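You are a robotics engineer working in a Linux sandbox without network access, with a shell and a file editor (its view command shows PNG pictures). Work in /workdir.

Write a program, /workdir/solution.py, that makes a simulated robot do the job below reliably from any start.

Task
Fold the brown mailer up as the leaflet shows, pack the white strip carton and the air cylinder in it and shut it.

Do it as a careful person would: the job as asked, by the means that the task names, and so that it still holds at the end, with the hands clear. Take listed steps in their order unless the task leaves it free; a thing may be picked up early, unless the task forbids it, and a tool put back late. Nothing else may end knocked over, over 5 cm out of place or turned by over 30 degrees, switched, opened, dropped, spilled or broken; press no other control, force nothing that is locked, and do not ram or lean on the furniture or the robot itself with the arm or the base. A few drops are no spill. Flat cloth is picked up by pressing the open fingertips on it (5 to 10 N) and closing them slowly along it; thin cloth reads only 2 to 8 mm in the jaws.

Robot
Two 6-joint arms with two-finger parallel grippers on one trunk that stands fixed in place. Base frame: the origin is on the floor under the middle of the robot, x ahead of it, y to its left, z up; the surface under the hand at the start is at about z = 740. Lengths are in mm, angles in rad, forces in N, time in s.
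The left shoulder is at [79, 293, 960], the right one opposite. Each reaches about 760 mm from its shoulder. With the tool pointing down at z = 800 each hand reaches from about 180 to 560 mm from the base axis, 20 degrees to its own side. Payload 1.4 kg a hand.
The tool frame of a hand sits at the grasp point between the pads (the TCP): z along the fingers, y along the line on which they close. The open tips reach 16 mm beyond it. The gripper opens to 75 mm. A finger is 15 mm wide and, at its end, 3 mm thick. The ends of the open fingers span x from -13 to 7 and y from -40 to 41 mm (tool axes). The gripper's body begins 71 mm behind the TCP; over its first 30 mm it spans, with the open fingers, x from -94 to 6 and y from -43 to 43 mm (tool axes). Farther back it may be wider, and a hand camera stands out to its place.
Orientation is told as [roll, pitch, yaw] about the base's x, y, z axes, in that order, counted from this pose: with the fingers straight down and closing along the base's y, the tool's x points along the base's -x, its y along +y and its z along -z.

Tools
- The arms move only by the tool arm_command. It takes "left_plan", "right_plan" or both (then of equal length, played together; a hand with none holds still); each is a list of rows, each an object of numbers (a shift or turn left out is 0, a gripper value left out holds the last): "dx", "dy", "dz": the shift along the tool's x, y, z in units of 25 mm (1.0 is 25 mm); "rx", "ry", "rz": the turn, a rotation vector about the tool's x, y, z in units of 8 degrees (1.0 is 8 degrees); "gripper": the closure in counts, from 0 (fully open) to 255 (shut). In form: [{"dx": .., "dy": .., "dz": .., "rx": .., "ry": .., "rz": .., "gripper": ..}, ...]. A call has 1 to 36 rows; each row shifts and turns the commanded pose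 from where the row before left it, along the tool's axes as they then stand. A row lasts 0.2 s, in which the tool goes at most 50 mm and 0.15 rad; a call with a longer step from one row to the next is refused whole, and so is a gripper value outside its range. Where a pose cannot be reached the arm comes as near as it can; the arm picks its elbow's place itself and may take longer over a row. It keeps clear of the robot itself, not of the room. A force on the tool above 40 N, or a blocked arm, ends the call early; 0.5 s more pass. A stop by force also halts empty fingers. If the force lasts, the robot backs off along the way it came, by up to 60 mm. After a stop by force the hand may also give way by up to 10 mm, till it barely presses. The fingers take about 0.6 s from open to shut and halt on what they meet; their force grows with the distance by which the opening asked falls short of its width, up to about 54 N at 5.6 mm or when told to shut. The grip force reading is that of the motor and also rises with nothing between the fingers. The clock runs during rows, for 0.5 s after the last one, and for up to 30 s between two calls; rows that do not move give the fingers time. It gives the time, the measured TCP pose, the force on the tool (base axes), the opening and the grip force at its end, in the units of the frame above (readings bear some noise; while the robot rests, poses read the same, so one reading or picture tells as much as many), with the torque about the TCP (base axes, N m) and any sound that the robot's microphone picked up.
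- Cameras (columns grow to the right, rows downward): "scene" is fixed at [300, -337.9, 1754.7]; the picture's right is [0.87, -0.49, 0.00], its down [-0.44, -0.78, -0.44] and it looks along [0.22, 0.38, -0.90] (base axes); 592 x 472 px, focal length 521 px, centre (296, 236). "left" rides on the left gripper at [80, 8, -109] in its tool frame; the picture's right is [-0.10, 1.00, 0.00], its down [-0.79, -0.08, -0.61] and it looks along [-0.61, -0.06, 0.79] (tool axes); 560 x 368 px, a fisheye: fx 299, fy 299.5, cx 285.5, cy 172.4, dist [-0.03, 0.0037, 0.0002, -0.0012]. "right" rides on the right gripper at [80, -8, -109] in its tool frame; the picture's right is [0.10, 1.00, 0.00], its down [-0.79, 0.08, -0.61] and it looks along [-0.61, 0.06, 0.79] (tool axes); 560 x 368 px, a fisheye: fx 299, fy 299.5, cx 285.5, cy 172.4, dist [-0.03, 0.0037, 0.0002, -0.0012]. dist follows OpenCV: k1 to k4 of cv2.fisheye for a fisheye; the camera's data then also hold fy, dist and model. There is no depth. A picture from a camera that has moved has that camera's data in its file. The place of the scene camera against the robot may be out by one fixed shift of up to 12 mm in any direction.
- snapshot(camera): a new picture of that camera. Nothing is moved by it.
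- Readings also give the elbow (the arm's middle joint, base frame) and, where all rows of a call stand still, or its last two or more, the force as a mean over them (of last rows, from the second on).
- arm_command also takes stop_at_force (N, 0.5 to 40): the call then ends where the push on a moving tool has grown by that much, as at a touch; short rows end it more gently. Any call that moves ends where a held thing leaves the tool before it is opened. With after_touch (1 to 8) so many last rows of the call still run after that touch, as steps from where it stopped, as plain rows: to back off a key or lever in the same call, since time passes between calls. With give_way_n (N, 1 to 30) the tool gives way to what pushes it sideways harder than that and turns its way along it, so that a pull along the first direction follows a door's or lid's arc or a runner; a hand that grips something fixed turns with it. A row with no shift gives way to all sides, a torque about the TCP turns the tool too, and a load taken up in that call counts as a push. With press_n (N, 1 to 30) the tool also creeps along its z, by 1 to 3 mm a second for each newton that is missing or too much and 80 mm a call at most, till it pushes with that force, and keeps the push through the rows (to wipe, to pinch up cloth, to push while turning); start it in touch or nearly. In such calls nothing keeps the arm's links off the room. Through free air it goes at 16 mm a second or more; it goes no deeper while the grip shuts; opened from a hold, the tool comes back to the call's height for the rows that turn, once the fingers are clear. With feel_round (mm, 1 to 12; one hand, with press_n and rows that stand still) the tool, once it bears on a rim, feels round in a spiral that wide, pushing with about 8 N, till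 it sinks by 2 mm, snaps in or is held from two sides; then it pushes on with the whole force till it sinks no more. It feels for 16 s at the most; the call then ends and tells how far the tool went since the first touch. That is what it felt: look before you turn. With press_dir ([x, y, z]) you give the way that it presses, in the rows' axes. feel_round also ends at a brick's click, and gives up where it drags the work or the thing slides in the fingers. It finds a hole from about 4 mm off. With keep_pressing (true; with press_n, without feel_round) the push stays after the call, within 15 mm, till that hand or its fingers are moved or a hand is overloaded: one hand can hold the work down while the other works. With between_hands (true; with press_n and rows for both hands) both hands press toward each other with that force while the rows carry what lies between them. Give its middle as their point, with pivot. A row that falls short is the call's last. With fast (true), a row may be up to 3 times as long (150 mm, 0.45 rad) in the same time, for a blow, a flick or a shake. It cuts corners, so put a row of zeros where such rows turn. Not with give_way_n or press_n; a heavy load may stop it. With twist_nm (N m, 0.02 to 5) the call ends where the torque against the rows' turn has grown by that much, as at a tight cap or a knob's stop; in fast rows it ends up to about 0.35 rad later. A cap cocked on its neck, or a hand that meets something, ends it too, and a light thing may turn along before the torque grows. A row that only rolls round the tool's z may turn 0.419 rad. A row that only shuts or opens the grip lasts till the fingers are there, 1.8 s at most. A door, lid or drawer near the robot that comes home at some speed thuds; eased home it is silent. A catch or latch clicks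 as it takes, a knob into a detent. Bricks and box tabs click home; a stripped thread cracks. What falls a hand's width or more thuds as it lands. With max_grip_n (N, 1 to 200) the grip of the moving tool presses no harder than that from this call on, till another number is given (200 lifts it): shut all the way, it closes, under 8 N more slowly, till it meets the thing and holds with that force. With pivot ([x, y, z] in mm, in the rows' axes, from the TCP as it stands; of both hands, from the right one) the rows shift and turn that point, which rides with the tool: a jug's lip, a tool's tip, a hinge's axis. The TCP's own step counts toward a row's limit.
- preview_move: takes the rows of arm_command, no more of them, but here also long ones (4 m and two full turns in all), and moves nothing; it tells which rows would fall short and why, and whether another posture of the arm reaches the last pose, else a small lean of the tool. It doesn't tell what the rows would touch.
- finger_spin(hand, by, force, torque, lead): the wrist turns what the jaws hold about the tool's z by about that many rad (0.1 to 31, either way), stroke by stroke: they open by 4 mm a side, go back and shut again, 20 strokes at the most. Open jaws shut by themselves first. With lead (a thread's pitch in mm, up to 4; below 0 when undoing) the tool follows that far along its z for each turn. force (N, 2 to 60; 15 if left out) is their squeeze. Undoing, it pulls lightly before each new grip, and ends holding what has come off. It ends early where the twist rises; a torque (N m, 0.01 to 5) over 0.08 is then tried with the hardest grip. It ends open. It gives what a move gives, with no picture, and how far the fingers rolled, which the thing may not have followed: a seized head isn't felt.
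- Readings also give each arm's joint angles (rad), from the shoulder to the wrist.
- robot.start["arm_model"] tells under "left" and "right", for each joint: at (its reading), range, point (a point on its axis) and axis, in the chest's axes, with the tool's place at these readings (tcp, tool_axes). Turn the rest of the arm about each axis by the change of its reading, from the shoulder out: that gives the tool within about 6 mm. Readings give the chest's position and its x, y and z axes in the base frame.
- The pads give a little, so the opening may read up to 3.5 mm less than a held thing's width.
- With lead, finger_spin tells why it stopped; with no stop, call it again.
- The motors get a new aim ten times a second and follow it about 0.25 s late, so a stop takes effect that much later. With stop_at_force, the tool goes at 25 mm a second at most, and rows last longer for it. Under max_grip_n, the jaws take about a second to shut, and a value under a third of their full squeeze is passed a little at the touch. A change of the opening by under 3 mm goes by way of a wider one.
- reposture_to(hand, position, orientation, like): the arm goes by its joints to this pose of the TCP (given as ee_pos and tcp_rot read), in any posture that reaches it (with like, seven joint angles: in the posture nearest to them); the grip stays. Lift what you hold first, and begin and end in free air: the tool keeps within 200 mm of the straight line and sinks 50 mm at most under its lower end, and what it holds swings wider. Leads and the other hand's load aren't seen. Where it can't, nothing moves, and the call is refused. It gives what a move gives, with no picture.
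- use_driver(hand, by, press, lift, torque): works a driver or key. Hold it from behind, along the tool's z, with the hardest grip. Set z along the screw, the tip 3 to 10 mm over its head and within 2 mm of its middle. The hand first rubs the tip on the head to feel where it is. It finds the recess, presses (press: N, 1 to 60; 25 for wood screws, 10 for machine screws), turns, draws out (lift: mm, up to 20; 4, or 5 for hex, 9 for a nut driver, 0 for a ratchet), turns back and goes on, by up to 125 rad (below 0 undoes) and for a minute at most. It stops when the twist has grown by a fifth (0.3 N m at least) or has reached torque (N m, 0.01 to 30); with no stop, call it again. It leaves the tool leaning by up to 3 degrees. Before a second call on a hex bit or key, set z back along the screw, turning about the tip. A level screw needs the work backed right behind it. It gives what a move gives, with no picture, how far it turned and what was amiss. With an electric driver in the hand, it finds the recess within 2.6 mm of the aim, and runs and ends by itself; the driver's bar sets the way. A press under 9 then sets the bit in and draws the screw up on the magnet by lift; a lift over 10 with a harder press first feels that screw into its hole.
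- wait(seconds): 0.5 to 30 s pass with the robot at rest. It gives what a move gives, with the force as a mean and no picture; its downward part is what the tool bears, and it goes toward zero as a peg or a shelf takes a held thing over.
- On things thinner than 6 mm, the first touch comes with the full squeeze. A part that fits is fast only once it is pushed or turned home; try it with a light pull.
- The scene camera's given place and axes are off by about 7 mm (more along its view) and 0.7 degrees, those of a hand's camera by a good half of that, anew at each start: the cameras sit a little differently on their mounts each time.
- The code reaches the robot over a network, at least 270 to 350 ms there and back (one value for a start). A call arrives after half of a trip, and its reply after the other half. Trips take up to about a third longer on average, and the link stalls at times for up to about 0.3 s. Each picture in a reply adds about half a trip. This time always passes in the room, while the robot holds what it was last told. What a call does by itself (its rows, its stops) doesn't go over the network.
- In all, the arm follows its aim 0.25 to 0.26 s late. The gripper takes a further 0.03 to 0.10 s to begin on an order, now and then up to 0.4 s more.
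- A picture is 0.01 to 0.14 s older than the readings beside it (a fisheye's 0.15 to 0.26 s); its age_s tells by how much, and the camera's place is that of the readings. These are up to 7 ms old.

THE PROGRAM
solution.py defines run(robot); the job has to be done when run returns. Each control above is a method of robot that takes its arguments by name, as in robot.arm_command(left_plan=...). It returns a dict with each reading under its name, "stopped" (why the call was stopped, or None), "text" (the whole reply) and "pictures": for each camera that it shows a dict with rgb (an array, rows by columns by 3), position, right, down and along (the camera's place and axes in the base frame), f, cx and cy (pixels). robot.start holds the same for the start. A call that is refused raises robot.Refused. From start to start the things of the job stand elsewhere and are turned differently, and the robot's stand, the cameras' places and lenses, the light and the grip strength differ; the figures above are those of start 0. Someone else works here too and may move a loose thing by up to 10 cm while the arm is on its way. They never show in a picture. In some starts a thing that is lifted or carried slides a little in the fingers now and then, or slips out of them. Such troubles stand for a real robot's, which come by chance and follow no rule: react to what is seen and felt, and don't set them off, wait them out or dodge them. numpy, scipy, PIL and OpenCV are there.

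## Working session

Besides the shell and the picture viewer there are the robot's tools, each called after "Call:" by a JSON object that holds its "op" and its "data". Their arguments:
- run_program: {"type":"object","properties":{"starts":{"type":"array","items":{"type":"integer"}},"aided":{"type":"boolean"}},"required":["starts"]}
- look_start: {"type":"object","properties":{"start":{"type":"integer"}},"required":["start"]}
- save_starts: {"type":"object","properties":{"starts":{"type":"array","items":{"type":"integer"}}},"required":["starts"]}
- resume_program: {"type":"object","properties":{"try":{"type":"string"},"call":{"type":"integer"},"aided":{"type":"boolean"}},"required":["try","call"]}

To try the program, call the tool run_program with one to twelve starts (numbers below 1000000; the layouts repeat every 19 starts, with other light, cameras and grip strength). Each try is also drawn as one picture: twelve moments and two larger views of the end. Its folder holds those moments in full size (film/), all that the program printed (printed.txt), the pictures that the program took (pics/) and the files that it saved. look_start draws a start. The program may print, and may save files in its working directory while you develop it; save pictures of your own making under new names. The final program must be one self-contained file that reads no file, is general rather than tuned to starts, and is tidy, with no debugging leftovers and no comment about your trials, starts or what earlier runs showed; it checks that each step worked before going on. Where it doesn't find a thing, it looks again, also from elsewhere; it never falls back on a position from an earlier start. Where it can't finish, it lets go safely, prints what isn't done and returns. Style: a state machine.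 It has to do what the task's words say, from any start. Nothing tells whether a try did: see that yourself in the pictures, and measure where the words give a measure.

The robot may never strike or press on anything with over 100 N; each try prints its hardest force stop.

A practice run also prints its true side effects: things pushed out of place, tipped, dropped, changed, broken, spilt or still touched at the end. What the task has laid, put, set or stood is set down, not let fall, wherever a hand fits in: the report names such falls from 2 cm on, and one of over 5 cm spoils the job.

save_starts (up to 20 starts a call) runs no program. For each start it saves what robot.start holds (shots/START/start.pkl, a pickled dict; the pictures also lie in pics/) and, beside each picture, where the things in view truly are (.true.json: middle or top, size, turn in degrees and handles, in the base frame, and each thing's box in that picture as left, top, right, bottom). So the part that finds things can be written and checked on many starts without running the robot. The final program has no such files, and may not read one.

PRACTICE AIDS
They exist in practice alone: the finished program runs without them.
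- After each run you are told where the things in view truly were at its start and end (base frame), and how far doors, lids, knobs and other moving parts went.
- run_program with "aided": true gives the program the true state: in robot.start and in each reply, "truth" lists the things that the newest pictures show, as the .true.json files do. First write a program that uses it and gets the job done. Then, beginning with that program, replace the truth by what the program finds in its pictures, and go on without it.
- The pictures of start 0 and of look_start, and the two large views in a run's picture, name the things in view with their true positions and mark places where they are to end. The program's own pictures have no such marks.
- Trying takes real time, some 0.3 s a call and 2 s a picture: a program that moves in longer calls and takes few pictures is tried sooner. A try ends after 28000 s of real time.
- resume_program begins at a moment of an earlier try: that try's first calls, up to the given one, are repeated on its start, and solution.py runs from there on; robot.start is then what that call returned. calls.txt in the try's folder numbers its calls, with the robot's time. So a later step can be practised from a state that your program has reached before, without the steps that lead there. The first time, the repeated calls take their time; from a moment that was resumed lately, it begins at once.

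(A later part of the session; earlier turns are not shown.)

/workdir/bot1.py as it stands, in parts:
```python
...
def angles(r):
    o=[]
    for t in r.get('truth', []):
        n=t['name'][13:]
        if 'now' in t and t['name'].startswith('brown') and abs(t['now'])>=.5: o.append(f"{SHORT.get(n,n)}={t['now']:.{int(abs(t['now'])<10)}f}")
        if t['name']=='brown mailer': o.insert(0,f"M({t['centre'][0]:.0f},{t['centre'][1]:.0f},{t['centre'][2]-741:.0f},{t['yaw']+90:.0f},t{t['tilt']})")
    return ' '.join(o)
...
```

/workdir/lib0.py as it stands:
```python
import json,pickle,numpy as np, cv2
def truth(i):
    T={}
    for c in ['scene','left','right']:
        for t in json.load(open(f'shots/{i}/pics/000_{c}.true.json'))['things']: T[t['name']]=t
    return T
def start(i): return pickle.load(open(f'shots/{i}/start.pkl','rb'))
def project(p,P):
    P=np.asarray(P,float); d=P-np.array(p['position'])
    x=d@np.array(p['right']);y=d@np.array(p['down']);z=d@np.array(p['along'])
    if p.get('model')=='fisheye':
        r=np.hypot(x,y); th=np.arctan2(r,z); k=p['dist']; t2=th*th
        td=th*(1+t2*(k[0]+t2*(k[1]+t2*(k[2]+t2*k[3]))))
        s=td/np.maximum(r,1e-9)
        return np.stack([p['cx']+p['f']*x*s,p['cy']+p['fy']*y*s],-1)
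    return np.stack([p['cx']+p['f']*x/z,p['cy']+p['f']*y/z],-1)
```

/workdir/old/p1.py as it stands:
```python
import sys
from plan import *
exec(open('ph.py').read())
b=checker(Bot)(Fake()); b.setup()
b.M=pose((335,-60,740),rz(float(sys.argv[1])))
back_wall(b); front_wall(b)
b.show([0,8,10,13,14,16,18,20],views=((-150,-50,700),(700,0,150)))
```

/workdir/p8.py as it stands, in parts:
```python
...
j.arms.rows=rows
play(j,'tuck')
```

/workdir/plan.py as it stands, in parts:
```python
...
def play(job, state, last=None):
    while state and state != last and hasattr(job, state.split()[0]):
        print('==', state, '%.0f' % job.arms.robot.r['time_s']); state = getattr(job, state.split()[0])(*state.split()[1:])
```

```bash
cd /workdir && sed -n 451,900p src/e_job.py
```

```text
        If the strip lies flat, a fingertip is pressed against the edge, rolled in under it and lifts it till the creases stand at
        the angles `lifted`. The edge then stays far enough off the table for a jaw to go under it.
        """
        x, y = grip.P[0], creases[-1]
        edge = lambda deep, **how: by_edge(x, creases, [self.angles.get(name, 0) for name in names], deep, **how)
        height = edge(0).P[2]
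        if height > 55:
            self.move({hand: [edge(-35, width=50).shifted(z=30), edge(-25, width=50)]})
            if self.pinch(hand, edge(20)):
                return
            raise Trouble('a raised edge was missed')
        self.move({hand: [Way((x, y + 15, 95), lean(14, 6), width=0)]})
        if height > 12 and self.scoop(hand, y, 4, grip):
            return
        pry = lambda dy, z, out, heading, tilt, *push: Way((x, y + dy, z), lean(out, heading, tilt), (6.5, -3, 16), (0, *push), 0)
        arc = [by_edge(x, creases, s * np.array(lifted), deep=14).P for s in (.7, 1)]
        for _ in range(3):
            self.move({hand: [pry(14, 40, 14, 6, 0, 0, 0), pry(11, 14, 14, 6, 0, 0, 0)]})
            self.move({hand: [pry(7, 0, 14, 6, 0, 0, -2), pry(0, 0, 14, 6, 0, -5, -2)]}, step=4)
            self.move({hand: [pry(0, 0, 14, 6, 0, -8, -1), pry(0, 5, 14, 6, -8, -8, 0), pry(0, 10, 14, 6, -25, -8, 0), pry(0, 11, 16, -15, -25, -8, 0),
                              pry(-1, 18, 38, -15, -25, -4, 0), pry(-3, 32, 54, -15, -22, -3, 0)]}, step=4)
            self.move({hand: [pry(-15, 42, 58, -10, -15, -1, 0), *[pry(P[1] - y, P[2], 56, -3, -5, 0, 0) for P in arc]]}, step=9, turn=.1)
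            self.move({hand: [pry(arc[0][1] - y, arc[0][2], 56, 0, 0, 0, 0), pry(16, 45, 54, 0, 0, 0, 0)]}, step=20)
            if self.scoop(hand, y, 4, grip):
                return
        raise Trouble('an edge of the blank could not be lifted')

    def pin_from_front(self):
        """Pins the base with the right hand, which comes from above in case the blank has tipped onto its lid."""
        hold = Way((-15, 20, CARD), lean(52), (0, 3, 16), width=0)
        if not self.arms.presses('right'):
            self.move({'right': [hold.but(P=(-15, 130, 135), R=lean(35)), hold.but(P=(-15, 35, 115), R=lean(28))]})
            self.move({'right': [hold.but(P=(-15, 22, 35), R=lean(35)), hold.shifted(z=14)]}, step=18, rest=1)
            self.press('right', hold)

    def crease_back(self):
        """Raises the back wall by the lid's far edge, to give it a first bend."""
        arc = lambda *angles, **how: by_edge(0, BACK, angles, **how)
        self.expect({'back': 26, 'lid': 7, 'tilt': 0}, {'back': 26, 'lid': 7, 'tilt': 25})
        self.pin_from_front()
        #@ later=dict(back=9, lid=10, flap=9)
        self.take_edge('left', ('back', 'lid', 'flap'), BACK, (29, 13, 4), arc(12, 4, 2))
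        #@ back=80, lid=2, flap=0
        self.move({'left': [*[arc(a, b, 0, pull=3) for a, b in ((18, 6), (28, 3), (40, 3), (53, 3), (66, 3)) if a > self.angles.get('back', 0)],
                            arc(82, 1, 0, pull=2)]}, step=12)
        #@ back=48, lid=0
        self.move({'left': [arc(66, 0, 0), arc(48, 0, 0)]}, step=20)
        self.check_pinch('left')
        self.angles.update(back=26, lid=7, tilt=0)
        return 'crease_front'

    def check_pinch(self, hand):
        if self.arms.width(hand) < 1.2:
            raise Trouble(f'the card is not in the {hand} hand')

    def crease_front(self):
        """Tips the blank by its lid, so that the right hand can take the front wall and give it a first bend."""
        x, tip = -15, 26
        arc = lambda *angles, **how: by_edge(0, BACK, angles, **how)
        if not 1.2 < self.arms.width('left') < 6:
            return 'crease_back'
        self.expect({'front': 14}, {'front': 14, 'tilt': 25}, {'tilt': 25})
        self.move({'right': [Way((-15, 30, 20), lean(55)), Way((x, 140, 75), lean(50))]})
        #@ M=self.box @ about((59, 0, 0), (0, 1, 0), 13), later={}
        self.move({'left': [arc(32, 0, 0), arc(17, 0, 0)]}, step=12)
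        if not self.scoop('right', 120, 14, by_edge(x, (-59, 121.5), [tip])):
            raise Trouble('the front wall was not caught')
        self.move({'left': [arc(17, 0, 0, width=50), arc(22, 0, 0, deep=-20, width=50).but(R=lean(60))]}, step=20)
        bend = lambda angle, **how: by_edge(x, FRONT, [angle], **how)
        #@ front=34
        self.move({'right': [bend(32), bend(45, down=2.5)]}, step=8)
        self.check_pinch('right')
        #@ front=19
        self.move({'right': [bend(30), bend(30, width=30), bend(30, deep=-20, width=30), Way((x, 145, 80), lean(45))]}, step=12)
        self.pin_from_front()
        self.expect({'front': 14, 'back': 25})
        self.see(shift=15, turn=4)
        return 'back_wall'

    def back_wall(self):
        """Pushes the back wall far over and holds it there, so that it springs back to about upright."""
        x, start = -10, self.angles['back']
        if start > 72:
            return 'front_wall'
        self.expect({'back': 81, 'tilt': 0})
        push = lambda *steps: [on_wall(x, 59, a, 52, lean(out), f, width=0) for a, out, f in steps if a > start]
        ways = push((48, 72, 0), (60, 68, 1), (75, 60, 3), (88, 52, 5), (100, 45, 6), (115, 35, 7), (128, 25, 8), (140, 15, 12))
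        self.pin_from_front()
        self.move({'left': [Way((25, 295, 150), lean(50), width=0), Way((25, 290, 60), lean(70)), Way((12, 220, 30), lean(70)), Way((x, 121, 27), lean(70))]})
        #@ back=140
        self.move({'left': ways}, step=8)
        self.arms.wait(8)
        #@ back=84
        self.move({'left': push((125, 25, 4), (105, 40, 2), (84, 50, 0)) + [Way((x, 90, 55), lean(50))]}, step=12)
        self.see()
        return 'back_wall'

    def front_wall(self):
        """The same for the front wall, while the left hand pins the base from over the lid."""
        x, start = np.clip(314 - apply(self.frame, (0, -59, 0))[0], -32, 0), self.angles['front']
        if start > 72:
            return 'turn_back'
        self.expect({'front': 82})
        push = lambda *steps: [on_wall(x, 59, a, 51, lean(out, 0, tilt), f, width=0) for a, out, tilt, f in steps if a > start]
        under = lambda r, off: on_wall(x, 59, start, r, lean(54), off=off, width=0)
        hold = Way((x + 77, 10, CARD), lean(0, 0, 3), width=0)
        clear = [Way((-15, 30, 25), lean(50))] * self.arms.presses('right') + [Way((x, 145, 75), lean(50), width=0), Way((x, 142, 18), lean(56))]
        self.move({'left': OVER_LID + [Way((20, 0, 110), lean(0, 0, 10)), hold.shifted(z=14)], 'right': clear}, rest=1)
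        self.press('left', hold, 22, -2)
        #@ front=30
        self.move({'right': [Way((x, 132, 4), lean(54), width=0), under(51, 8.5)]}, step=8)
        #@ front=140
        self.move({'right': push((25, 58, 0, 3), (48, 62, 0, 3.5), (70, 60, 8, 4), (90, 58, 12, 4.5), (110, 56, 12, 5.5), (126, 53, 12, 7), (140, 50, 12, 10))}, step=8, turn=.08)
        self.arms.wait(8)
        #@ front=84
        self.move({'right': push((125, 52, 12, 4), (105, 52, 10, 2), (84, 50, 8, 0)) + [Way((x, 105, 62), lean(45))]}, step=12)
        self.move({'left': [hold, Way((35, 5, 130), lean(0, 0, 15)), *OVER_LID[:1:-1], Way((-60, 330, 200), lean(0, 0, 10))],
                   'right': [Way((-10, 140, 95), lean(25))]})
        self.see()
        self.arms.anchor()
        return 'front_wall'

    def slide(self, goal, heading=90):
        """Takes the mailer by its front wall and slides it to the goal."""
        slant = 90 - self.angles['front']
        grip = lambda box, width=PINCH: Way((-59 - 38 * sind(slant), 0, 38), ry(-slant) @ aim(heading), width=width).moved(box)
        self.arms.go({'right': [Way((-115, 0, 100), aim(min(heading, 0)), width=40).moved(self.box), grip(self.box, 40).shifted(z=55), grip(self.box, 40)]}, rest=1)
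        self.arms.go({'right': [grip(self.box)]}, rest=1)
        self.check_pinch('right')
        #@ M=goal
        self.arms.go({'right': [grip(blend(self.box, goal, s)) for s in (.25, .5, .75, 1)]}, step=15, turn=.08)
        self.moved_to(goal)
        self.arms.go({'right': [grip(goal, 40)]}, rest=1)
        self.arms.go({'right': [grip(goal, 40).shifted(z=55), Way((-115, 0, 100), aim(0)).moved(goal)]})

    def turn_back(self):
        """Slides the mailer round till the lid is on the far side."""
        goal = on_table(*STRAIGHT)
        if gap(self.box, goal)[0] < 12 and abs(yaw_of(self.box)) < 4:
            return 'ears right'
        self.angles['back'] = min(self.angles['back'], 77)
        if yaw_of(self.box) > 60:
            self.slide(blend(self.box, goal, .5), -90)
        else:
            self.slide(goal)
        self.see()
        return 'turn_back'

    def rise(self, *hands):
        """Takes hands out of the box and to their own sides."""
        paths = {}
        for h in hands:
            now = self.here(h).by_tip()
            paths[h] = [now, now.but(P=(now.P[0] - 25, now.P[1] + 12, 95)) if now.P[2] < 90 else now, BESIDE]
        if any(gap(path[0].T, BESIDE.T)[0] > 20 for path in paths.values()):
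            self.move(paths)

    def review(self):
        """Ends a step: takes both hands off the mailer and looks at it."""
        self.rise(*HANDS)
        self.see()

    def ready(self, room=32):
        """Begins a step: brings both hands beside the mailer, and the mailer back to its place if it has wandered."""
        self.rise(*HANDS)
        x, y = self.box[:2, 3] - STRAIGHT[:2]
        if not (-14 < x < room and abs(y) < 28 and abs(yaw_of(self.box)) < 7) and self.angles.get('lid', 0) < 20:
            self.slide(on_table(*STRAIGHT))
            self.review()
            self.rise(*HANDS)
        self.arms.anchor()

    def hold(self, hand, x=-14, z=CARD):
        """Pins the base to the table, through what lies on it up to the height z."""
        way = Way((x, 8 - z / 3, z), lean(23 - z / 5, 0, 22), (6.5, 3, 16), width=0)
        self.move({hand: [way.but(P=(-45, 150, 110)), way.but(P=(x - 26, 20, 95)), way.shifted(z=14)]})
        self.press(hand, way)

    def front_ear(self, hand):
        at = lambda a, out, heading, back, f, off=4: on_panel('left front ear', (-83, 142), {**self.angles, 'left front ear': a}, lean(out, heading, 0, back), f, off, width=0)
        first = at(0, 10, 68, 20, 0, 18)
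        self.move({hand: [first.shifted(z=70), first]})
        #@ **{hand + ' front ear': 70}
        self.move({hand: [at(0, 10, 68, 20, 0), at(35, 15, 58, 18, 1), at(70, 25, 35, 16, 1.5)]}, step=9)
        #@ **{hand + ' front ear': 140}
        self.move({hand: [at(95, 32, 15, 18, 1.5), at(120, 38, 0, 18, 1.5), at(140, 42, 0, 16, 2)]}, step=9)
        self.arms.wait(7)
        #@ **{hand + ' front ear': 83}
        self.move({hand: [at(110, 40, 0, 18, 1), at(83, 40, 0, 18, 0, 10), at(83, 45, 0, 10, 0, 60).shifted(z=10)]}, step=15)

    def back_ear(self, hand):
        at = lambda a, out, tilt, f, off=6: on_panel('left back ear', (86, 142), {**self.angles, 'left back ear': a}, lean(out, 0, tilt), f, off, width=0)
        first = at(0, 62, -8, 0, 20)
        self.move({hand: [first.shifted(-60, 50, 15), first.shifted(0, 45, 10), first]})
        #@ **{hand + ' back ear': 70}
        self.move({hand: [at(0, 62, -8, 0), at(35, 62, 0, 1), at(70, 62, 12, 2)]}, step=9)
        #@ **{hand + ' back ear': 140}
        self.move({hand: [at(95, 62, 24, 2.5), at(120, 60, 30, 3), at(148, 63, 32, 4.5)]}, step=9)
        self.arms.wait(7)
        #@ **{hand + ' back ear': 83}
        self.move({hand: [at(110, 60, 30, 1), at(83, 55, 20, 0, 12), at(83, 45, 15, 0, 60).shifted(-20, 0, 15)]}, step=15)

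    def square(self):
        """Pushes the front and back walls, which have given way, upright again."""
        hand = 'left'
        if min(self.angles['back'], self.angles['front']) > 75:
            return 'crease_side left'
        self.ready(14)
        self.expect({'back': 81, 'front': 82})
        self.hold('right')
        back = lambda a, y, f=0, off=8: on_panel('back', (160, y), {'back': a}, lean(62, 0, -10), f, off, width=0)
        #@ back=66
        self.move({hand: [back(66, 165, 0, 20).shifted(x=-50, z=-20), back(66, 165, 0, 16), back(66, 108, 0, 16)]}, step=20)
        #@ back=92
        self.move({hand: [back(93, 108, 1)]}, step=8, rest=2)
        #@ back=83
        self.move({hand: [back(78, 108), back(78, 170, 0, 12)]}, step=15)
        front = lambda a, y, f=0, off=4: on_panel('front', (-106, y), {'front': a}, lean(10, 62, 0, 20), f, off, width=0)
        #@ front=66
        self.move({hand: [Way((20, 180, 70), lean(40, 20, 0, 10)), front(66, 150, 0, 14).shifted(z=20), front(66, 70, 0, 14)]}, step=25)
        #@ front=92
        self.move({hand: [front(92, 70, 2)]}, step=8, rest=2)
        #@ front=83
        self.move({hand: [front(78, 70), front(78, 90, 0, 8).shifted(z=50)]}, step=15)
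        self.review()
        return 'square'

    def ears(self, hand):
        front, back = f'{hand} front ear', f'{hand} back ear'
        if min(self.angles.get(front, 0), self.angles.get(back, 0)) > 60:
            return 'ears left' if hand == 'right' else 'square'
        self.ready(14)
        self.expect({front: 87, back: 82, 'back': 65, 'front': 72})
        self.hold(OTHER[hand])
        if self.angles.get(front, 0) <= 60:
            self.front_ear(hand)
        if self.angles.get(back, 0) <= 60:
            self.back_ear(hand)
        self.review()
        return f'ears {hand}'

    def crease_side(self, hand):
        """Raises a side wall by its edge, then bends the inner wall against the outer one."""
        arc = lambda outer, bend, **how: by_edge(-6, SIDE, (outer, bend / 2, bend / 2), tilt=24, **how)
        names = [f'{hand} {part}' for part in ('outer', 'top', 'inner')]
        if self.angles.get(names[1], 0) + self.angles.get(names[2], 0) > 40:
            return f'roll_side {hand}'
        self.ready()
        self.expect(dict(zip(names, (20, 0, 61))), dict(zip(names, (20, 0, 5))))
        self.hold(OTHER[hand])
        #@ later={hand + ' outer': 12, hand + ' top': 9, hand + ' inner': 9}
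        self.take_edge(hand, names, SIDE, (32, 8, 7), arc(24, 10))
        #@ **{hand + ' outer': 82, hand + ' top': 0, hand + ' inner': 0}
        self.move({hand: [arc(45, 6, pull=2), arc(65, 4, pull=2), arc(82, 2, pull=1)]}, step=10)
        self.arms.wait(2)
        #@ **{hand + ' outer': 25, hand + ' top': 20, hand + ' inner': 20}
        self.move({hand: [arc(55, 10), arc(25, 40, down=1.5)]}, step=10)
        self.check_pinch(hand)
        self.rise(OTHER[hand])
        #@ **{hand + ' outer': 0, hand + ' top': 59, hand + ' inner': 59}
        self.move({hand: [arc(2, 65, down=2.5), arc(0, 90, down=3), arc(0, 118, down=3)]}, step=8)
        self.arms.wait(4)
        #@ **{hand + ' outer': 35, hand + ' top': 36, hand + ' inner': 36}
        self.move({hand: [arc(15, 90, down=1), arc(35, 72)]}, step=10)
        #@ **{hand + ' outer': 42}
        self.move({hand: [arc(38, 72, width=45), arc(42, 66, deep=-25, width=45), Way((-20, 215, 150), lean(15, 0, 18))]}, step=15)
        self.review()
        return f'crease_side {hand}'

    def roll_side(self, hand):
        """One jaw stands the outer wall up, the other leads the inner wall over, and the palm presses its tabs home."""
        x, r = 20, 36
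        names = [f'{hand} {part}' for part in ('outer', 'top', 'inner')]
        start = self.angles[names[0]]
        if start > 78:
            return 'crease_side right' if hand == 'left' else 'pack carton'
        def lead(outer, bend, out, tilt, inward=0, down=0, width=None, off=2):
            angles = {'left outer': outer, 'left top': bend * bend / 400, 'left inner': bend - bend * bend / 400}
            way = on_panel('left inner', (x, SIDE[2] + r), angles, lean(out, 0, tilt), 0, off)
            width = width or (SIDE[0] + 2 - way.P[1]) / cosd(out)
            return way.but(at=(0, -width / 2, 16), push=(0, -inward, -down), width=width)
        self.ready()
        self.expect({**dict(zip(names, (90, 79, 100))), **dict.fromkeys((f'{hand} front ear', f'{hand} back ear'), 90), 'back': 84, 'front': 84},
                    dict(zip(names, (52, 37, 73))))
        self.hold(OTHER[hand])
        first = lead(start, 60, 58, 18, width=50, off=22)
        self.move({hand: [first.shifted(-30, 25, 70), first]})
        #@ **{hand + ' outer': 70, hand + ' top': 5, hand + ' inner': 70}
        self.move({hand: [lead(start, 60, 58, 18, width=50)] + [lead(45, 66, 56, 22, 1.2, 0, 54)] * int(start < 40) + [lead(70, 72, 54, 26, 2, 0, 56)]}, step=9)
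        #@ **{hand + ' outer': 90}
        self.firmly(hand, [lead(84, 72, 51, 30, 2.5, 0, 57), lead(90, 76, 47, 32, 2.5)], step=7)
        #@ **{hand + ' top': 64, hand + ' inner': 96}
        self.firmly(hand, [lead(90, bend, out, tilt, 2, down) for bend, out, tilt, down in
                           ((88, 40, 34, 1.5), (100, 33, 36, 2.5), (112, 28, 37, 3), (124, 23, 38, 3), (136, 18, 38, 2.5), (148, 13, 38, 2), (160, 8, 38, 1))], step=4)
        self.move({hand: [lead(90, 161, 6, 38)]}, step=4)
        self.rise(OTHER[hand])
        self.latch(hand)
        self.review()
        return f'roll_side {hand}'

    def latch(self, hand):
        """Squeezes the double wall lightly, which brings the tabs over their slots, and presses on its top till they click."""
        clicks = self.arms.clicks
        palm = lambda z, width, force=0: Way((-38, 100, z), lean(0, 0, 47), (6, 0, -71), (0, 0, -force), width)
        #@ **{hand + ' top': 60, hand + ' inner': 120}
        self.move({hand: [palm(92, 15)]}, step=5, retries=8)
        self.move({hand: [palm(70, 15), palm(70, 9.5)]}, step=6, rest=2, retries=8)
        for force, width in zip([7, 14, 20] + [26.5] * 14, [9.5] * 4 + [8.8, 10.2, 9.2] * 4):
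            with contextlib.suppress(Blocked):
                self.move({hand: [palm(66, width, force)]}, rest=3, retries=8)
            #@ **{hand + ' top': 90, hand + ' inner': 90}
            if self.arms.clicks > clicks:
                break
        else:
            self.move({hand: [palm(70, width)]}, step=8, retries=8)
            raise Trouble('the tabs did not click')
        self.move({hand: [palm(66, width), palm(75, width)]}, step=8, retries=8)
        self.move({hand: [palm(75, 28)]}, rest=2)
        self.move({hand: [palm(100, 28), Way((-10, 100, 100), lean(0, 0, 35))]}, step=20)

    def pack(self, name):
        """Sets an item down in the mailer. The jaws then spread between the front wall and the carton, which comes first."""
        hand, (place, front) = ITEM_HAND[name], PACKING[name]
        if self.inside(name) and self.corners(name)[:, 0].min() > front:
            return 'pack cylinder' if name == 'carton' else 'wing left'
        self.ready()
        finger = lambda x, y, z, width=0: Way((x, y, z), lean(0, -90, 0, 8), width=width)
        if not (name == 'carton' and self.inside(name) and self.corners(name)[:, 0].min() > -35):
            self.transfer(name, self.box @ place, apply(self.box, (-10, 230 * SIGN[hand], 0)))
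        if name == 'carton':
            x = self.corners(name)[:, 0].min() - 15
            self.arms.travel(hand, finger(x, 0, 95).sided(hand).moved(self.box))
            self.move({hand: [finger(x, 0, 12)]}, step=20)
            self.move({hand: [finger(-25, 0, 12, 14), finger(-20, 0, 12, 29), finger(-15, 0, 12, 44)]}, step=3, rest=2)
            self.move({hand: [finger(-16, 0, 13, 26), finger(-16, 0, 20), finger(-12, 0, 95)]}, step=25)
            self.items[name] = self.box @ pose((32, 0, 0), rz(90))
        self.arms.travel(hand, finger(-10, 45, 110, width=OPEN).sided(hand).moved(self.box), rest=1)
        seen = self.look_at(name, self.items[name][:3, 3], 60, CARD)
        self.move({hand: [finger(-40, 170, 120)]})
        self.review()
        if seen is None:
            self.find(name)
        else:
            self.items[name] = seen
        return f'pack {name}'

    def wing(self, hand):
        """Leads a wing of the lid round with the tip of one jaw and squeezes it against the lid, which the other jaw backs."""
        def lead(angle, push=0, off=2, width=None):
            way = on_panel('left wing', (172, 131), {**self.angles, 'left wing': angle}, lean(60, 88), push, off)
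            width = width or on_panel('lid', (172, 0), self.angles, DOWN).P[0] - way.P[0]
            return way.but(at=(3, width / 2, 16), width=width)
        if self.angles.get(f'{hand} wing', 0) > 62:
            return 'wing right' if hand == 'left' else 'tuck'
        self.ready()
        self.expect({f'{hand} wing': 83, 'back': 86, 'front': 83})
        self.hold(OTHER[hand], -18, CARD + ITEMS['cylinder'][2])
        first = lead(0, 0, 22, width=30)
        self.move({hand: [first.shifted(-50, 75, 10), first.shifted(0, 55, 5), first]})
        #@ **{hand + ' wing': 70}
        self.move({hand: [lead(0, 0, 5, width=30), lead(30, 2.5, 5, width=45), lead(70, 2, 3, 56)]}, step=8)
        #@ **{hand + ' wing': 135}
        self.firmly(hand, [lead(90, 1.5, width=52), lead(105, 1.5), lead(120, 1), lead(135)], step=5)
        self.move({hand: [lead(146)]}, step=5)
        self.arms.wait(7)
        #@ **{hand + ' wing': 80}
        self.move({hand: [lead(120, width=48), lead(95, width=56), lead(80, 0, 8, width=60), lead(80, 0, 50, width=60)]}, step=12)
        self.review()
        return f'wing {hand}'

    @property
    def lid(self):
        """How far the lid has turned from flat, together with the back wall."""
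        return self.angles['back'] + self.angles.get('lid', 0)

    def lid_pose(self, lid, flap=None):
        """The lid's pose when it has turned that far, or the flap's at that angle to it."""
        return panel_poses({**self.angles, 'lid': lid - self.angles['back'], 'flap': flap or 0})['lid' if flap is None else 'flap']

    def flap_grip(self, lid, flap, push=0, out=0, width=0):
        """The left hand's jaws on the left end of the tuck flap, or `out` from it, pushing along the lid."""
        way = Way((277, 73 + out, CARD / 2), ry(90) @ lean(75, 90), width=width).moved(self.lid_pose(lid, flap))
        return way.but(push=-push * self.lid_pose(lid)[:3, 0])

    def wedge_grip(self, lid, width, along=0, down=0, tilt=None):
        """The right hand's far jaw on the lid, and its near jaw ahead of the flap's crease."""
        T = self.lid_pose(lid)
        R = ry(WEDGE_TILT - lid if tilt is None else -tilt) @ lean(40, -90)
        return Way(apply(T, (237 - WEDGE, 0, 0)), R, (6, width / 2, 16), -along * T[:3, 0] - (0, 0, down), width)

    def bend_flap(self, lid):
        """Takes the tuck flap by its end and bends it past square, while the lid comes to that angle."""
        start, flap = self.lid, self.angles.get('flap', 0)
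        self.move({'left': [BY_FLAP, self.flap_grip(start, flap, 0, 50, 50), self.flap_grip(start, flap, 0, 0, 50)]}, step=25, rest=1)
        self.move({'left': [self.flap_grip(start, flap)]}, rest=1)
        self.check_pinch('left')
        #@ flap=104, lid=lid - self.angles['back']
        self.move({'left': [self.flap_grip(start, flap, 4)] + [self.flap_grip(lid, a, 4.5) for a in (16, 35, 55, 75, 92, 110) if a > flap + 10]},
                  step=7, turn=.08, retries=6)
        self.check_pinch('left')

    def take_wedge(self, lid):
        """Takes lid and flap like a wedge with the right hand, and the left hand away. Gives the opening that keeps the flap bent."""
        wedge = self.wedge_grip(lid + 2, 36)
        wedge = Way(apply(wedge.T, (6, 0, 16)), wedge.R, (6, 0, 16), width=70)
        self.move({'right': [wedge.but(P=(-20, 170, 240), R=lean(35, -45, 10)), wedge.shifted(z=50), wedge]}, step=25, rest=1)
        self.move({'right': [wedge.but(width=0)]}, rest=16, max_grip_n=5)
        width = self.arms.width('right')
        #% self.arms.robot.snapshot(camera='scene')
        if not 24 < width < 56:
            raise Trouble('lid and flap are not between the jaws')
        self.move({'right': [wedge.but(width=width - 1)]}, rest=3, max_grip_n=200, retries=6)
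        self.move({'left': [self.flap_grip(lid, 108, width=8)]}, rest=2, retries=6)
        self.move({'left': [self.flap_grip(lid, 108, 0, 50, 8), BY_FLAP]}, step=20, retries=6)
        #% self.arms.robot.snapshot(camera='scene')
        #@ flap=112
        self.move({'right': [wedge.but(width=width - 4.5)]}, rest=2, retries=6)
        return width - 4.5

    def tuck(self):
        """Carries the wedge of lid and flap down till the flap is behind the front wall, frees the flap and presses the lid home."""
        if self.lid > 168:
            return 'done'
        self.ready()
        turn = lambda lid: lid - self.angles['back']
        start = min(self.lid + 8, 112)
        self.expect({'lid': turn(181), 'flap': 84, 'left wing': 89, 'right wing': 89}, {'lid': turn(160), 'flap': 22}, {'lid': turn(start + 10), 'flap': 58})
        self.bend_flap(start)
        width = self.take_wedge(start)
        #% self.arms.robot.snapshot(camera='scene')
        #@ lid=turn(147)
        self.move({'right': [self.wedge_grip(lid, width, along, 1) for lid, along in ((start + 8, 3), (125, 3), (136, 2.2), (147, 1.6))]}, step=6, retries=6)
        #% self.arms.robot.snapshot(camera='scene')
        #@ lid=turn(160)
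        self.move({'right': [self.wedge_grip(155, width, 1.3, 1.5)]}, step=6, rest=1, retries=6)
        more = np.clip(self.arms.lag('right')[2], -15, 5)
        self.move({'right': [self.wedge_grip(160, width, 1.2, 1.5).shifted(z=more)]}, step=5, rest=1, retries=6)
        #% self.arms.robot.snapshot(camera='scene')
        #@ flap=92, lid=turn(164)
        self.move({'right': [self.wedge_grip(lid, width + wider, 0, 2.5, tilt).shifted(z=more) for lid, wider, tilt in ((162, 8, 35), (164, 18, 20))]}, step=5, retries=6)
        #% self.arms.robot.snapshot(camera='scene')
        #@ flap=84, lid=turn(181)
        self.move({'right': [self.wedge_grip(lid, 64, 0, down, tilt) for lid, down, tilt in ((169, 3, 6), (176, 5, 0), (182, 9, 0))]}, step=5, retries=6)
        #% self.arms.robot.snapshot(camera='scene')
        self.arms.wait(10)
        self.move({'right': [self.wedge_grip(181, 64, tilt=0).shifted(z=z) for z in (0, 30)]}, step=4)
        self.arms.wait(5)
        self.review()
        #% self.arms.robot.snapshot(camera='right'), self.arms.robot.snapshot(camera='left')
```

```bash
cd /workdir && tail -3 src/e_job.py; cat plan.py p1.py p7.py rp.py q2.py ck.py
```

```text
        self.review()
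        #% self.arms.robot.snapshot(camera='right'), self.arms.robot.snapshot(camera='left')
        return 'tuck'
"""Offline geometry: hand, arm, body and box shapes, clearances and drawings."""
import glob, re, sys, pickle
from lib0 import truth, start
SRC = ''.join(open(f).read() for f in sorted(glob.glob('/workdir/src/[a-y]_*.py')))
exec(compile(re.sub(r'#@ (.*)', r'self.arms.hint(\1)', SRC), 'src', 'exec'))
from scipy.spatial import ConvexHull
np.set_printoptions(linewidth=200, suppress=True, precision=1)
def boxpts(x, y, z): return [(a, b, c) for a in x for b in y for c in z]
def cyl(a, b, r, n=10):
    a, b = np.array(a, float), np.array(b, float); d = unit(b - a); u = unit(np.cross(d, [.3, .5, .8])); v = np.cross(d, u)
    return [p + r * (math.cos(t) * u + math.sin(t) * v) for p in (a, b) for t in np.arange(n) * 2 * math.pi / n]
class Hull:
    def __init__(s, pts, name, step=6):
        s.name = name; s.V = np.array(pts, float); H = ConvexHull(s.V); s.eq = np.unique(H.equations.round(6), axis=0); s.tri = H.simplices; s.n = H.equations[:, :3]
        E = {tuple(sorted((t[i], t[(i + 1) % 3]))) for t in H.simplices for i in range(3)}
        s.S = np.vstack([np.linspace(s.V[a], s.V[b], 2 + int(np.linalg.norm(s.V[a] - s.V[b]) / step)) for a, b in E])
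        s.c = s.V.mean(0); s.r = np.linalg.norm(s.V - s.c, axis=1).max()
    def sd(s, P): return (P @ s.eq[:, :3].T + s.eq[:, 3]).max(1)
def dist(A, TA, B, TB, far=40):
    X = inv(TA) @ TB
    if np.linalg.norm(apply(X, B.c) - A.c) - A.r - B.r > far: return far
    return min(A.sd(apply(X, B.S)).min(), B.sd(apply(inv(X), A.S)).min(), far)
def sect(z, x0, t): return boxpts((x0, 6.5), (0, t), (z,))
F1 = sect(16, -8, 3) + sect(-4, -31, 7) + sect(-16, -46, 10.5)
F2 = sect(-16, -46, 10.5) + sect(-45, -84, 24) + sect(-56, -92, 26)
flip = lambda P: [(x, -y, z) for x, y, z in P]
FING = {1: [Hull(F1, 'tip+', 3), Hull(F2, 'finger+')], -1: [Hull(flip(F1), 'tip-', 3), Hull(flip(F2), 'finger-')]}
def handparts(s):
    return [Hull(boxpts((-94, 6), (-44, 44), (-82, -56)), 'body'), Hull(cyl((-45, 0, -82), (-45, 0, -190), 30), 'motor', 10),
            Hull(cyl((-15, 0, -120), (75, 8 * s, -120), 6), 'stalk'), Hull(boxpts((70, 96), (8 * s - 11, 8 * s + 11), (-130, -104)), 'cam')]
HAND = {'left': handparts(1), 'right': handparts(-1)}
S12 = start(12)
MODEL = {h: Model(S12, h) for h in HANDS}
for h in HANDS: MODEL[h].error = np.zeros(24)
def link_poses(ch, q):
    R, t = np.eye(3), np.zeros(3); out = []
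    for p, a, d in zip(ch.points, ch.axes, q - ch.q0):
        S = rot(a * d); t = t + R @ (p - S @ p); R = R @ S; out.append(pose(t, R))
    return out
def armparts(ch):
    p, a = ch.points, ch.axes; up = a[5]; c = p[5] + up * ((p[4] - p[5]) @ up); out = unit(p[4] - c)
    return [(1, Hull(cyl(p[1], p[2], 36), 'upper', 20)), (2, Hull(cyl(p[2] + [0, 0, 55], p[3], 32), 'fore', 20)),
            (3, Hull(cyl(p[3] - 36 * a[3], p[3] + 36 * a[3], 32), 'wrist', 12)), (3, Hull(cyl(p[4], p[4] + 56 * out, 30), 'yawmotor', 12)), (2, Hull(cyl(p[2] - 50 * a[2], p[2] + 50 * a[2], 45), 'elbow', 20))]
ARM = {h: armparts(MODEL[h].chain) for h in HANDS}
BODY = [Hull(boxpts((-40, 158), (-400, 400), (838, 868)), 'bar', 15)]
def parts(h, q, w):
    ch = MODEL[h].chain; T = ch.fk(q); L = link_poses(ch, q)
    return [(f, T @ pose((0, s * w / 2, 0))) for s in (1, -1) for f in FING[s]] + [(p, T) for p in HAND[h]] + [(p, L[j]) for j, p in ARM[h]]
PH = {n: Hull([(x, y, z) for x, y in v[3] for z in (0, CARD)], n, 5) for n, v in PANELS.items()}
def boxparts(M, ang): return [(PH[n], M @ T) for n, T in panel_poses(ang).items()]
def nearest(A, B, skip=lambda a, b: False):
    return min([(round(float(dist(a, Ta, b, Tb)), 1), a.name, b.name) for a, Ta in A for b, Tb in B if not skip(a.name, b.name)], default=(99, '', ''))
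def lowest(A, skip=('tip+', 'tip-')): return min((round(float(apply(T, a.V)[:, 2].min() - 740), 1), a.name) for a, T in A if a.name not in skip)
def draw(items, eye, target, size=(640, 480), f=900, im=None, proj=None):
    if proj is None:
        eye = np.array(eye, float); z = unit(np.array(target) - eye); x = unit(np.cross(z, [0, 0, 1]) if abs(z[2]) < .999 else [0, -1, 0]); C = inv(pose(eye, np.array([x, np.cross(z, x), z]).T))
        pic = dict(f=f, cx=size[0] / 2, cy=size[1] / 2)
    else: C, pic = proj
    col = np.full((size[1], size[0], 3), 235, np.uint8); zb = np.full((size[1], size[0]), 1e9)
    for (H, T), c in items:
        V = apply(C @ T, H.V)
        if V[:, 2].min() < 20: continue
        uv = lens(pic, V)
        for t, n in zip(H.tri, H.n):
            n = (C @ T)[:3, :3] @ n
            if n @ V[t[0]] > 0: continue
            x0, y0 = np.maximum(uv[t].min(0).astype(int), 0); x1, y1 = np.minimum(uv[t].max(0).astype(int) + 2, size)
            if x1 <= x0 or y1 <= y0: continue
            m = np.zeros((y1 - y0, x1 - x0), np.uint8); cv2.fillConvexPoly(m, ((uv[t] - [x0, y0]) * 16).astype(np.int32), 1, 8, 4)
            ys, xs = np.nonzero(m); ys += y0; xs += x0
            if not len(ys): continue
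            d = np.clip((n @ V[t[0]]) / (n[0] * (xs - pic['cx']) / pic['f'] + n[1] * (ys - pic['cy']) / pic['f'] + n[2] - 1e-9), V[t, 2].min(), V[t, 2].max())
            k = d < zb[ys, xs]; zb[ys[k], xs[k]] = d[k]; col[ys[k], xs[k]] = np.array(c) * (.55 + .45 * abs(n @ unit([.4, -.5, -.8])))
    return col


OBS = [(Hull(p, n, 15), np.eye(4)) for n, p in dict(tray=boxpts((150, 470), (-520, -340), (740, 778)), gauges=boxpts((370, 545), (-600, -397), (740, 825)),
    board=[(x, y, z) for x in (135, 555) for y, z in ((600, 740), (610, 740), (478, 1005), (486, 1005))],
    leaflet=[(x, y, z) for y in (-215, 205) for x, z in ((578, 740), (780, 740), (700, 1005))], leaflet2=[(x, y, z) for y in (-260, 260) for x, z in ((615, 740), (780, 740), (735, 1005))]).items()]
class Fake:
    """Ideal robot for dry runs."""
    Refused = Exception
    def __init__(s, i=12):
        s.start = dict(start(i)); s.r = dict(s.start); s.r['stopped'] = None
    def arm_command(s, **k): return s.r
    def wait(s, seconds): s.r['time_s'] += seconds + .4; return s.r
    def snapshot(s, camera): return s.r
def report(A, B, worst, extra=()):
    res = {'hands': nearest(A['left'], A['right'])}
    for h in HANDS:
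        res[h[0] + '-bar'] = nearest([x for x in A[h] if x[0].name != 'upper'], [(BODY[0], np.eye(4))]); res[h[0] + '-tab'] = lowest(A[h])
        res[h[0] + '-box'] = nearest([x for x in A[h] if not x[0].name.startswith('tip')], B)
        res[h[0] + '-tip'] = nearest([x for x in A[h] if x[0].name.startswith('tip')], [b for b in B if b[0].name != 'base'])
        if extra: res[h[0] + '-obs'] = nearest(A[h], extra)
    for key, v in res.items():
        if key not in worst or v < worst[key]: worst[key] = v
LIM = {'hands': 25, 'bar': 25, 'tab': 7, 'box': 6, 'obs': 20, 'tip': -5, 'cmd': 12, 'cam': 185}
def worst_text(worst): return ['%s=%.0f(%s)' % (k, v[0], '/'.join(v[1:])) for k, v in worst.items() if v[0] < LIM[k.split('-')[-1]]]
def scene_items(Q, W, M, ang):
    return [(x, (205, 160, 105)) for x in boxparts(M, ang)] + [(x, (110, 130, 220)) for x in parts('left', Q['left'], W['left'])] + [(x, (110, 200, 130)) for x in parts('right', Q['right'], W['right'])]
class Check(Arms):
    def setup(s, job):
        s.job = job
        for h in HANDS: s.model[h].error = np.zeros(24); s.sync(h)
        s.ang = {}; s.next = None; s.w = {h: 75. for h in HANDS}; s.frames = []; s.boxM = None; s.nextM = None; s.quiet = False; s.obs = OBS; s.miss = {}
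    def hint(s, M=None, later=None, **a):
        if later is not None: s.later = later
        if later is not None and M is None: return
        s.next = {**(s.next or s.ang), **{k.replace('_', ' '): v for k, v in a.items()}}; s.nextM = M
    def tool(s, h): return s.way[h].T if h in s.way else Arms.tool(s, h)
    def anchor(s): pass
    def sync(s, h):
        if h in s.way: s.way[h] = s.way[h].by_tip()
        else: Arms.sync(s, h)
    def width(s, h): return getattr(s, 'fake_width', {}).get(h) or max(s.w[h], 3)
    def missed(s, h, miss):
        if miss[0] > 1.5 or miss[1] > .02: s.miss[h] = max(s.miss.get(h, (0, 0)), (round(miss[0]), round(math.degrees(miss[1]))))
    def go(s, paths, step=35, turn=0.12, rest=0, **o):
        f = sys._getframe(1)
        while f.f_code.co_name in ('move', 'travel', 'firmly', 'press'): f = f.f_back
        tag = '%s:%d' % (f.f_code.co_name[:9], f.f_lineno - f.f_code.co_firstlineno)
        if o.get('max_grip_n') == 5: paths = {h: [w.but(width=41) for w in p] for h, p in paths.items()}
        s.miss = {}; P = s.rows(paths, step, turn)
        n = max(len(p) for p in P.values()); a0 = s.ang; a1 = s.next or a0; s.next = None
        M0 = s.job.box; M1 = s.nextM if s.nextM is not None else M0; s.nextM = None
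        worst = {}; qs = {h: [s.q[h]] for h in P}
        for k in range(n):
            for h, p in P.items():
                s.way[h], s.q[h], s.asked[h] = p[k]; qs[h].append(s.q[h])
                if s.way[h].width is not None: s.w[h] = s.way[h].width
            f = (k + 1) / n; ang = {x: a0.get(x, 0) + f * (a1[x] - a0.get(x, 0)) for x in a1}; M = blend(M0, M1, f)
            if s.quiet or (k % 2 and k < n - 1): continue
            report({h: parts(h, s.q[h], s.w[h]) for h in HANDS}, boxparts(M, ang), worst, s.obs)
            C = {h: parts(h, s.model[h].chain.ik(s.asked[h], TIP, s.q[h], -9, 9)[0], s.w[h]) for h in HANDS}
            worst['cam-cam'] = min(worst.get('cam-cam', (999,)), *[(round(apply(s.asked[h], HAND_CORNERS)[:, 0].min()), h) for h in HANDS])
            worst['cmd'] = min(worst.get('cmd', (99,)), nearest(C['left'], C['right']))
        s.ang = a1; s.robot.r['time_s'] += (n + rest) * .2 + .9
        s.frames.append((tag, dict(s.q), dict(s.w), M1, a1))
        if s.quiet: return
        out = worst_text(worst) + ['MISS %s %s' % x for x in s.miss.items()]
        for h in P:
            c = s.model[h].chain; Q = np.array(qs[h]); m = np.minimum(Q - c.lo, c.hi - Q).min(0)
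            if m.min() < .2: out.append('%s-q%d=%.2f' % (h[0], m.argmin() + 1, m.min()))
            if np.abs(np.diff(Q, axis=0)).max() > .3: out.append('%s-jump=%.2f' % (h[0], np.abs(np.diff(Q, axis=0)).max()))
        if out or VERBOSE: print('%2d %5.1f %-12s' % (len(s.frames) - 1, s.robot.r['time_s'], tag), *out)
    def show(s, sel, views=((-500, 0, 500),), cols=4, size=(450, 340), f=620):
        from mont import montage
        ims = []; L = []
        for i in sel:
            tag, Q, W, M, ang = s.frames[i]
            for v in views:
                c = M[:3, 3] + [0, 0, 70]; ims.append(draw(scene_items(Q, W, M, ang), c + v, c, size, f)); L.append('%d %s' % (i, tag))
        montage(ims, cols, w=size[0], h=size[1], labels=L)
VERBOSE = False
def dry(box, i=12, **angles):
    job = Job(Fake(i)); job.arms.__class__ = Check; job.arms.way = {}; job.arms.setup(job); job.box = on_table(*box); job.see = lambda angles=(), *a, **k: job.angles.update(angles); job.fit = lambda *a: (0, None, None); job.eyes.look = lambda c: None; job.eyes.clear = lambda P, m=0: np.ones(len(P), bool); job.check_pinch = lambda h: None; job.look_at = lambda name, *a, **k: job.items[name]
    job.arms.ang = {k.replace('_', ' '): v for k, v in angles.items()}; job.angles = dict(job.arms.ang)
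    for n, t in (('carton', 'white strip carton'), ('cylinder', 'air cylinder')): t = truth(i)[t]; job.items[n] = on_table(*t['centre'][:2], t['yaw'])
    return job
def play(job, state, last=None):
    while state and state != last and hasattr(job, state.split()[0]):
        print('==', state, '%.0f' % job.arms.robot.r['time_s']); state = getattr(job, state.split()[0])(*state.split()[1:])
from plan import *
j=dry(STRAIGHT,back=84,front=84,lid=7,left_front_ear=90,left_back_ear=90,right_front_ear=90,right_back_ear=90,left_outer=90,left_top=90,left_inner=90,right_outer=90,right_top=90,right_inner=90)
j.arms.quiet=True; j.rise(*HANDS); j.arms.quiet=False
j.firmly=lambda h,w,**k: j.move({h:w},**k)
j.angles.update(left_wing=0); j.angles.pop('left_wing'); j.angles.update({'left wing':82,'right wing':82}); j.arms.ang=dict(j.angles); play(j,'flap')
print([(i,f[0]) for i,f in enumerate(j.arms.frames) if f[0][:4] in ('flap','take','tuck','<lam')])
j.arms.show(eval(sys.argv[1]),views=((-150,-480,130),),cols=4)
from plan import *
j=dry(SIDEWAYS)
j.arms.quiet=True; j.arms.go({h: [Way((330, 270, TABLE + 130), aim(), width=0).sided(h)] for h in HANDS}); j.arms.quiet=False
j.firmly=lambda h,w,**k: j.move({h:w},**k)
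play(j,'crease_back','square'); j.angles.update(back=67); play(j,'square','pack carton')
j.arms.fake_width={'right':45,'left':32}
j.angles.update(lid=7); j.arms.ang['lid']=7
play(j,'pack carton','wing left')
print([(i,f[0]) for i,f in enumerate(j.arms.frames) if f[0].startswith(('latch','roll'))])
pickle.dump(j.arms.frames,open('/tmp/fr.pkl','wb'))
"""replay helpers: a Job as it stood at a logged call"""
from plan import *
import solution as SOL, functools
@functools.lru_cache(3)
def log(run): return pickle.load(open(f'/workdir/runs/{run}/log.pkl','rb'))
def at(run, n, check=False):
    L=log(run); tag,r,info=L[n]
    class R(Fake):
        def __init__(s): s.start=L[0][1]; s.r=dict(r); s.r['stopped']=None; s.r['text']=''
        def snapshot(s,camera): return s.r
    job=Job(R()); a=job.arms; a.reading=job.arms.robot.r
    for h in HANDS: a.model[h].error=info['err'][h].copy(); a.sync(h)
    job.eyes.scene=info['scene']; job.box=info['box'].copy(); job.angles=dict(info['angles'])
    if check:
        a.__class__=Check; err={h:a.model[h].error for h in HANDS}; a.setup(job); a.ang=dict(job.angles)
        for h in HANDS: a.model[h].error=err[h]; a.w[h]=r[h+'_width']
    return job
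def clutter(run):
    L=log(run); k=next(k for k,l in enumerate(L) if l[0].startswith('snap') and 'scene' in l[1]['pictures']); c=next(l[2] for l in L[1:] if l[2]['G'] is not None)
    j=at(run,k); j.eyes.scene=c['scene']; v=j.eyes.look('scene')
    return cv2.dilate(((v.card > 0) > cv2.dilate(v.cover(c['box'], {}), np.ones((9, 9)))).astype(np.uint8), np.ones((5, 5))) > 0
from rp import *
from mont import montage
ims=[]
for run in sys.argv[1:]:
    L=log(run); k=[k for k,l in enumerate(L) if l[0].startswith('snap') and 'scene' in l[1]['pictures'] and l[2]['G'] is not None][0]
    j=at(run,k); j.overview=lambda: j.eyes.look('scene'); j.eyes.clutter=clutter(run)
    for n in ITEMS: j.find(n)
    stops = [blend(j.box, on_table(*SIDEWAYS), s) for s in np.linspace(0, 1, 25)]
    panels = [np.c_[o, np.zeros(len(o))] for _, _, _, o in PANELS.values()]
    needed = Floor.cells(WORK_AREA) | ndimage.binary_dilation(Floor.cells(*[apply(T, P) for T in stops for P in panels]), iterations=5)
    v=j.eyes.look('scene'); top=sample(v.picture['rgb'],v.pixels(Floor.POINTS.reshape(-1,3)).reshape(300,200,2)).copy()
    clear=np.array([j.eyes.clear(row) for row in Floor.POINTS])
    top[~clear]//=2
    top[needed^ndimage.binary_erosion(needed)]=(255,0,0)
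    ims.append(np.ascontiguousarray(top.transpose(1,0,2)[::-1,::-1])); print(run,j.box[:2,3],yaw_of(j.box),{n:(T[:2,3],round(yaw_of(T))) for n,T in j.items.items()})
montage(ims,2,w=750,h=500,labels=sys.argv[1:])
"""clearances at logged calls: ck.py RUN calls [view]"""
from plan import *
import solution
from mont import montage
L=pickle.load(open(f'runs/{sys.argv[1]}/log.pkl','rb')); sel=eval('['+sys.argv[2]+']'); views=eval(sys.argv[3]) if len(sys.argv)>3 else ((-150,-480,130),)
A={}; M=None; ims=[]; lab=[]
for n,(tag,r,info) in enumerate(L):
    m,a,t=solution.true_state(r); A.update(a); M=m if m is not None else M
    if n in sel:
        Q={};W={}
        for h in HANDS:
            mod=Model(L[0][1],h); mod.error=info['err'][h]; q=np.array(r[h+'_joint angles'])[JOINTS]
            T=inv(info['G'])@mod.tool(q); Q[h]=MODEL[h].chain.ik(T,TIP,q,-9,9)[0]; W[h]=r[h+'_width']
        w={}; report({h:parts(h,Q[h],W[h]) for h in HANDS},boxparts(M,A),w); print(tag,*['%s=%.0f(%s)'%(k,v[0],'/'.join(v[1:])) for k,v in w.items() if v[0]<25])
        for v in views:
            c=M[:3,3]+[0,0,110]; ims.append(draw(scene_items(Q,W,M,A),c+v,c,(450,340),560)); lab.append(tag)
montage(ims,4,w=450,h=340,labels=lab)
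```

```bash
cd /workdir && python3 - <<'E'
s=open('plan.py').read()
s=s.replace("job.see = lambda angles=(), *a, **k: job.angles.update(angles); job.fit = lambda *a: (0, None, None);","job.see = lambda **k: (job.angles.update(job.outcomes[0]), setattr(job, 'outcomes', [{}]));")
open('plan.py','w').write(s)
s=open('p1.py').read()
s=s.replace("play(j,'flap')","play(j,'tuck')").replace("('flap','take','tuck','<lam')","('bend','take','tuck','<lam')")
open('p1.py','w').write(s)
E
time python3 p1.py '[3,4,5,6,8,9,11,12,13,14,15,16]'
```

```text
== tuck 4
 3  17.2 bend_flap:7  l-box=4(finger+/left wing) MISS left (0, 8) l-q4=0.03
 4  21.7 take_wedg:4  l-box=4(finger+/left wing)
 5  26.0 take_wedg:5  l-box=4(finger+/left wing)
 6  27.7 take_wedg:10 l-box=4(finger+/left wing)
 7  29.4 take_wedg:11 l-box=4(finger+/left wing) MISS left (0, 8) l-q4=0.03
 8  34.3 take_wedg:12 MISS left (0, 7) l-q4=0.03 l-jump=0.32
== tuck 70
[(1, 'bend_flap:3'), (2, 'bend_flap:4'), (3, 'bend_flap:7'), (4, 'take_wedg:4'), (5, 'take_wedg:5'), (6, 'take_wedg:10'), (7, 'take_wedg:11'), (8, 'take_wedg:12'), (9, 'take_wedg:15'), (10, 'tuck:12'), (11, 'tuck:15'), (12, 'tuck:17'), (13, 'tuck:20'), (14, 'tuck:23'), (15, 'tuck:26')]
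real	0m4.833s
user	0m4.905s
sys	0m0.128s
```

```bash
cd /workdir && python3 p1.py '[2,3,4,5,8,9,10,11,12,13,14,15]' >/dev/null; ls -la pics/m.png
```

```text
-rw-r--r-- 1 agent agent 190452 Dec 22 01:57 pics/m.png
```

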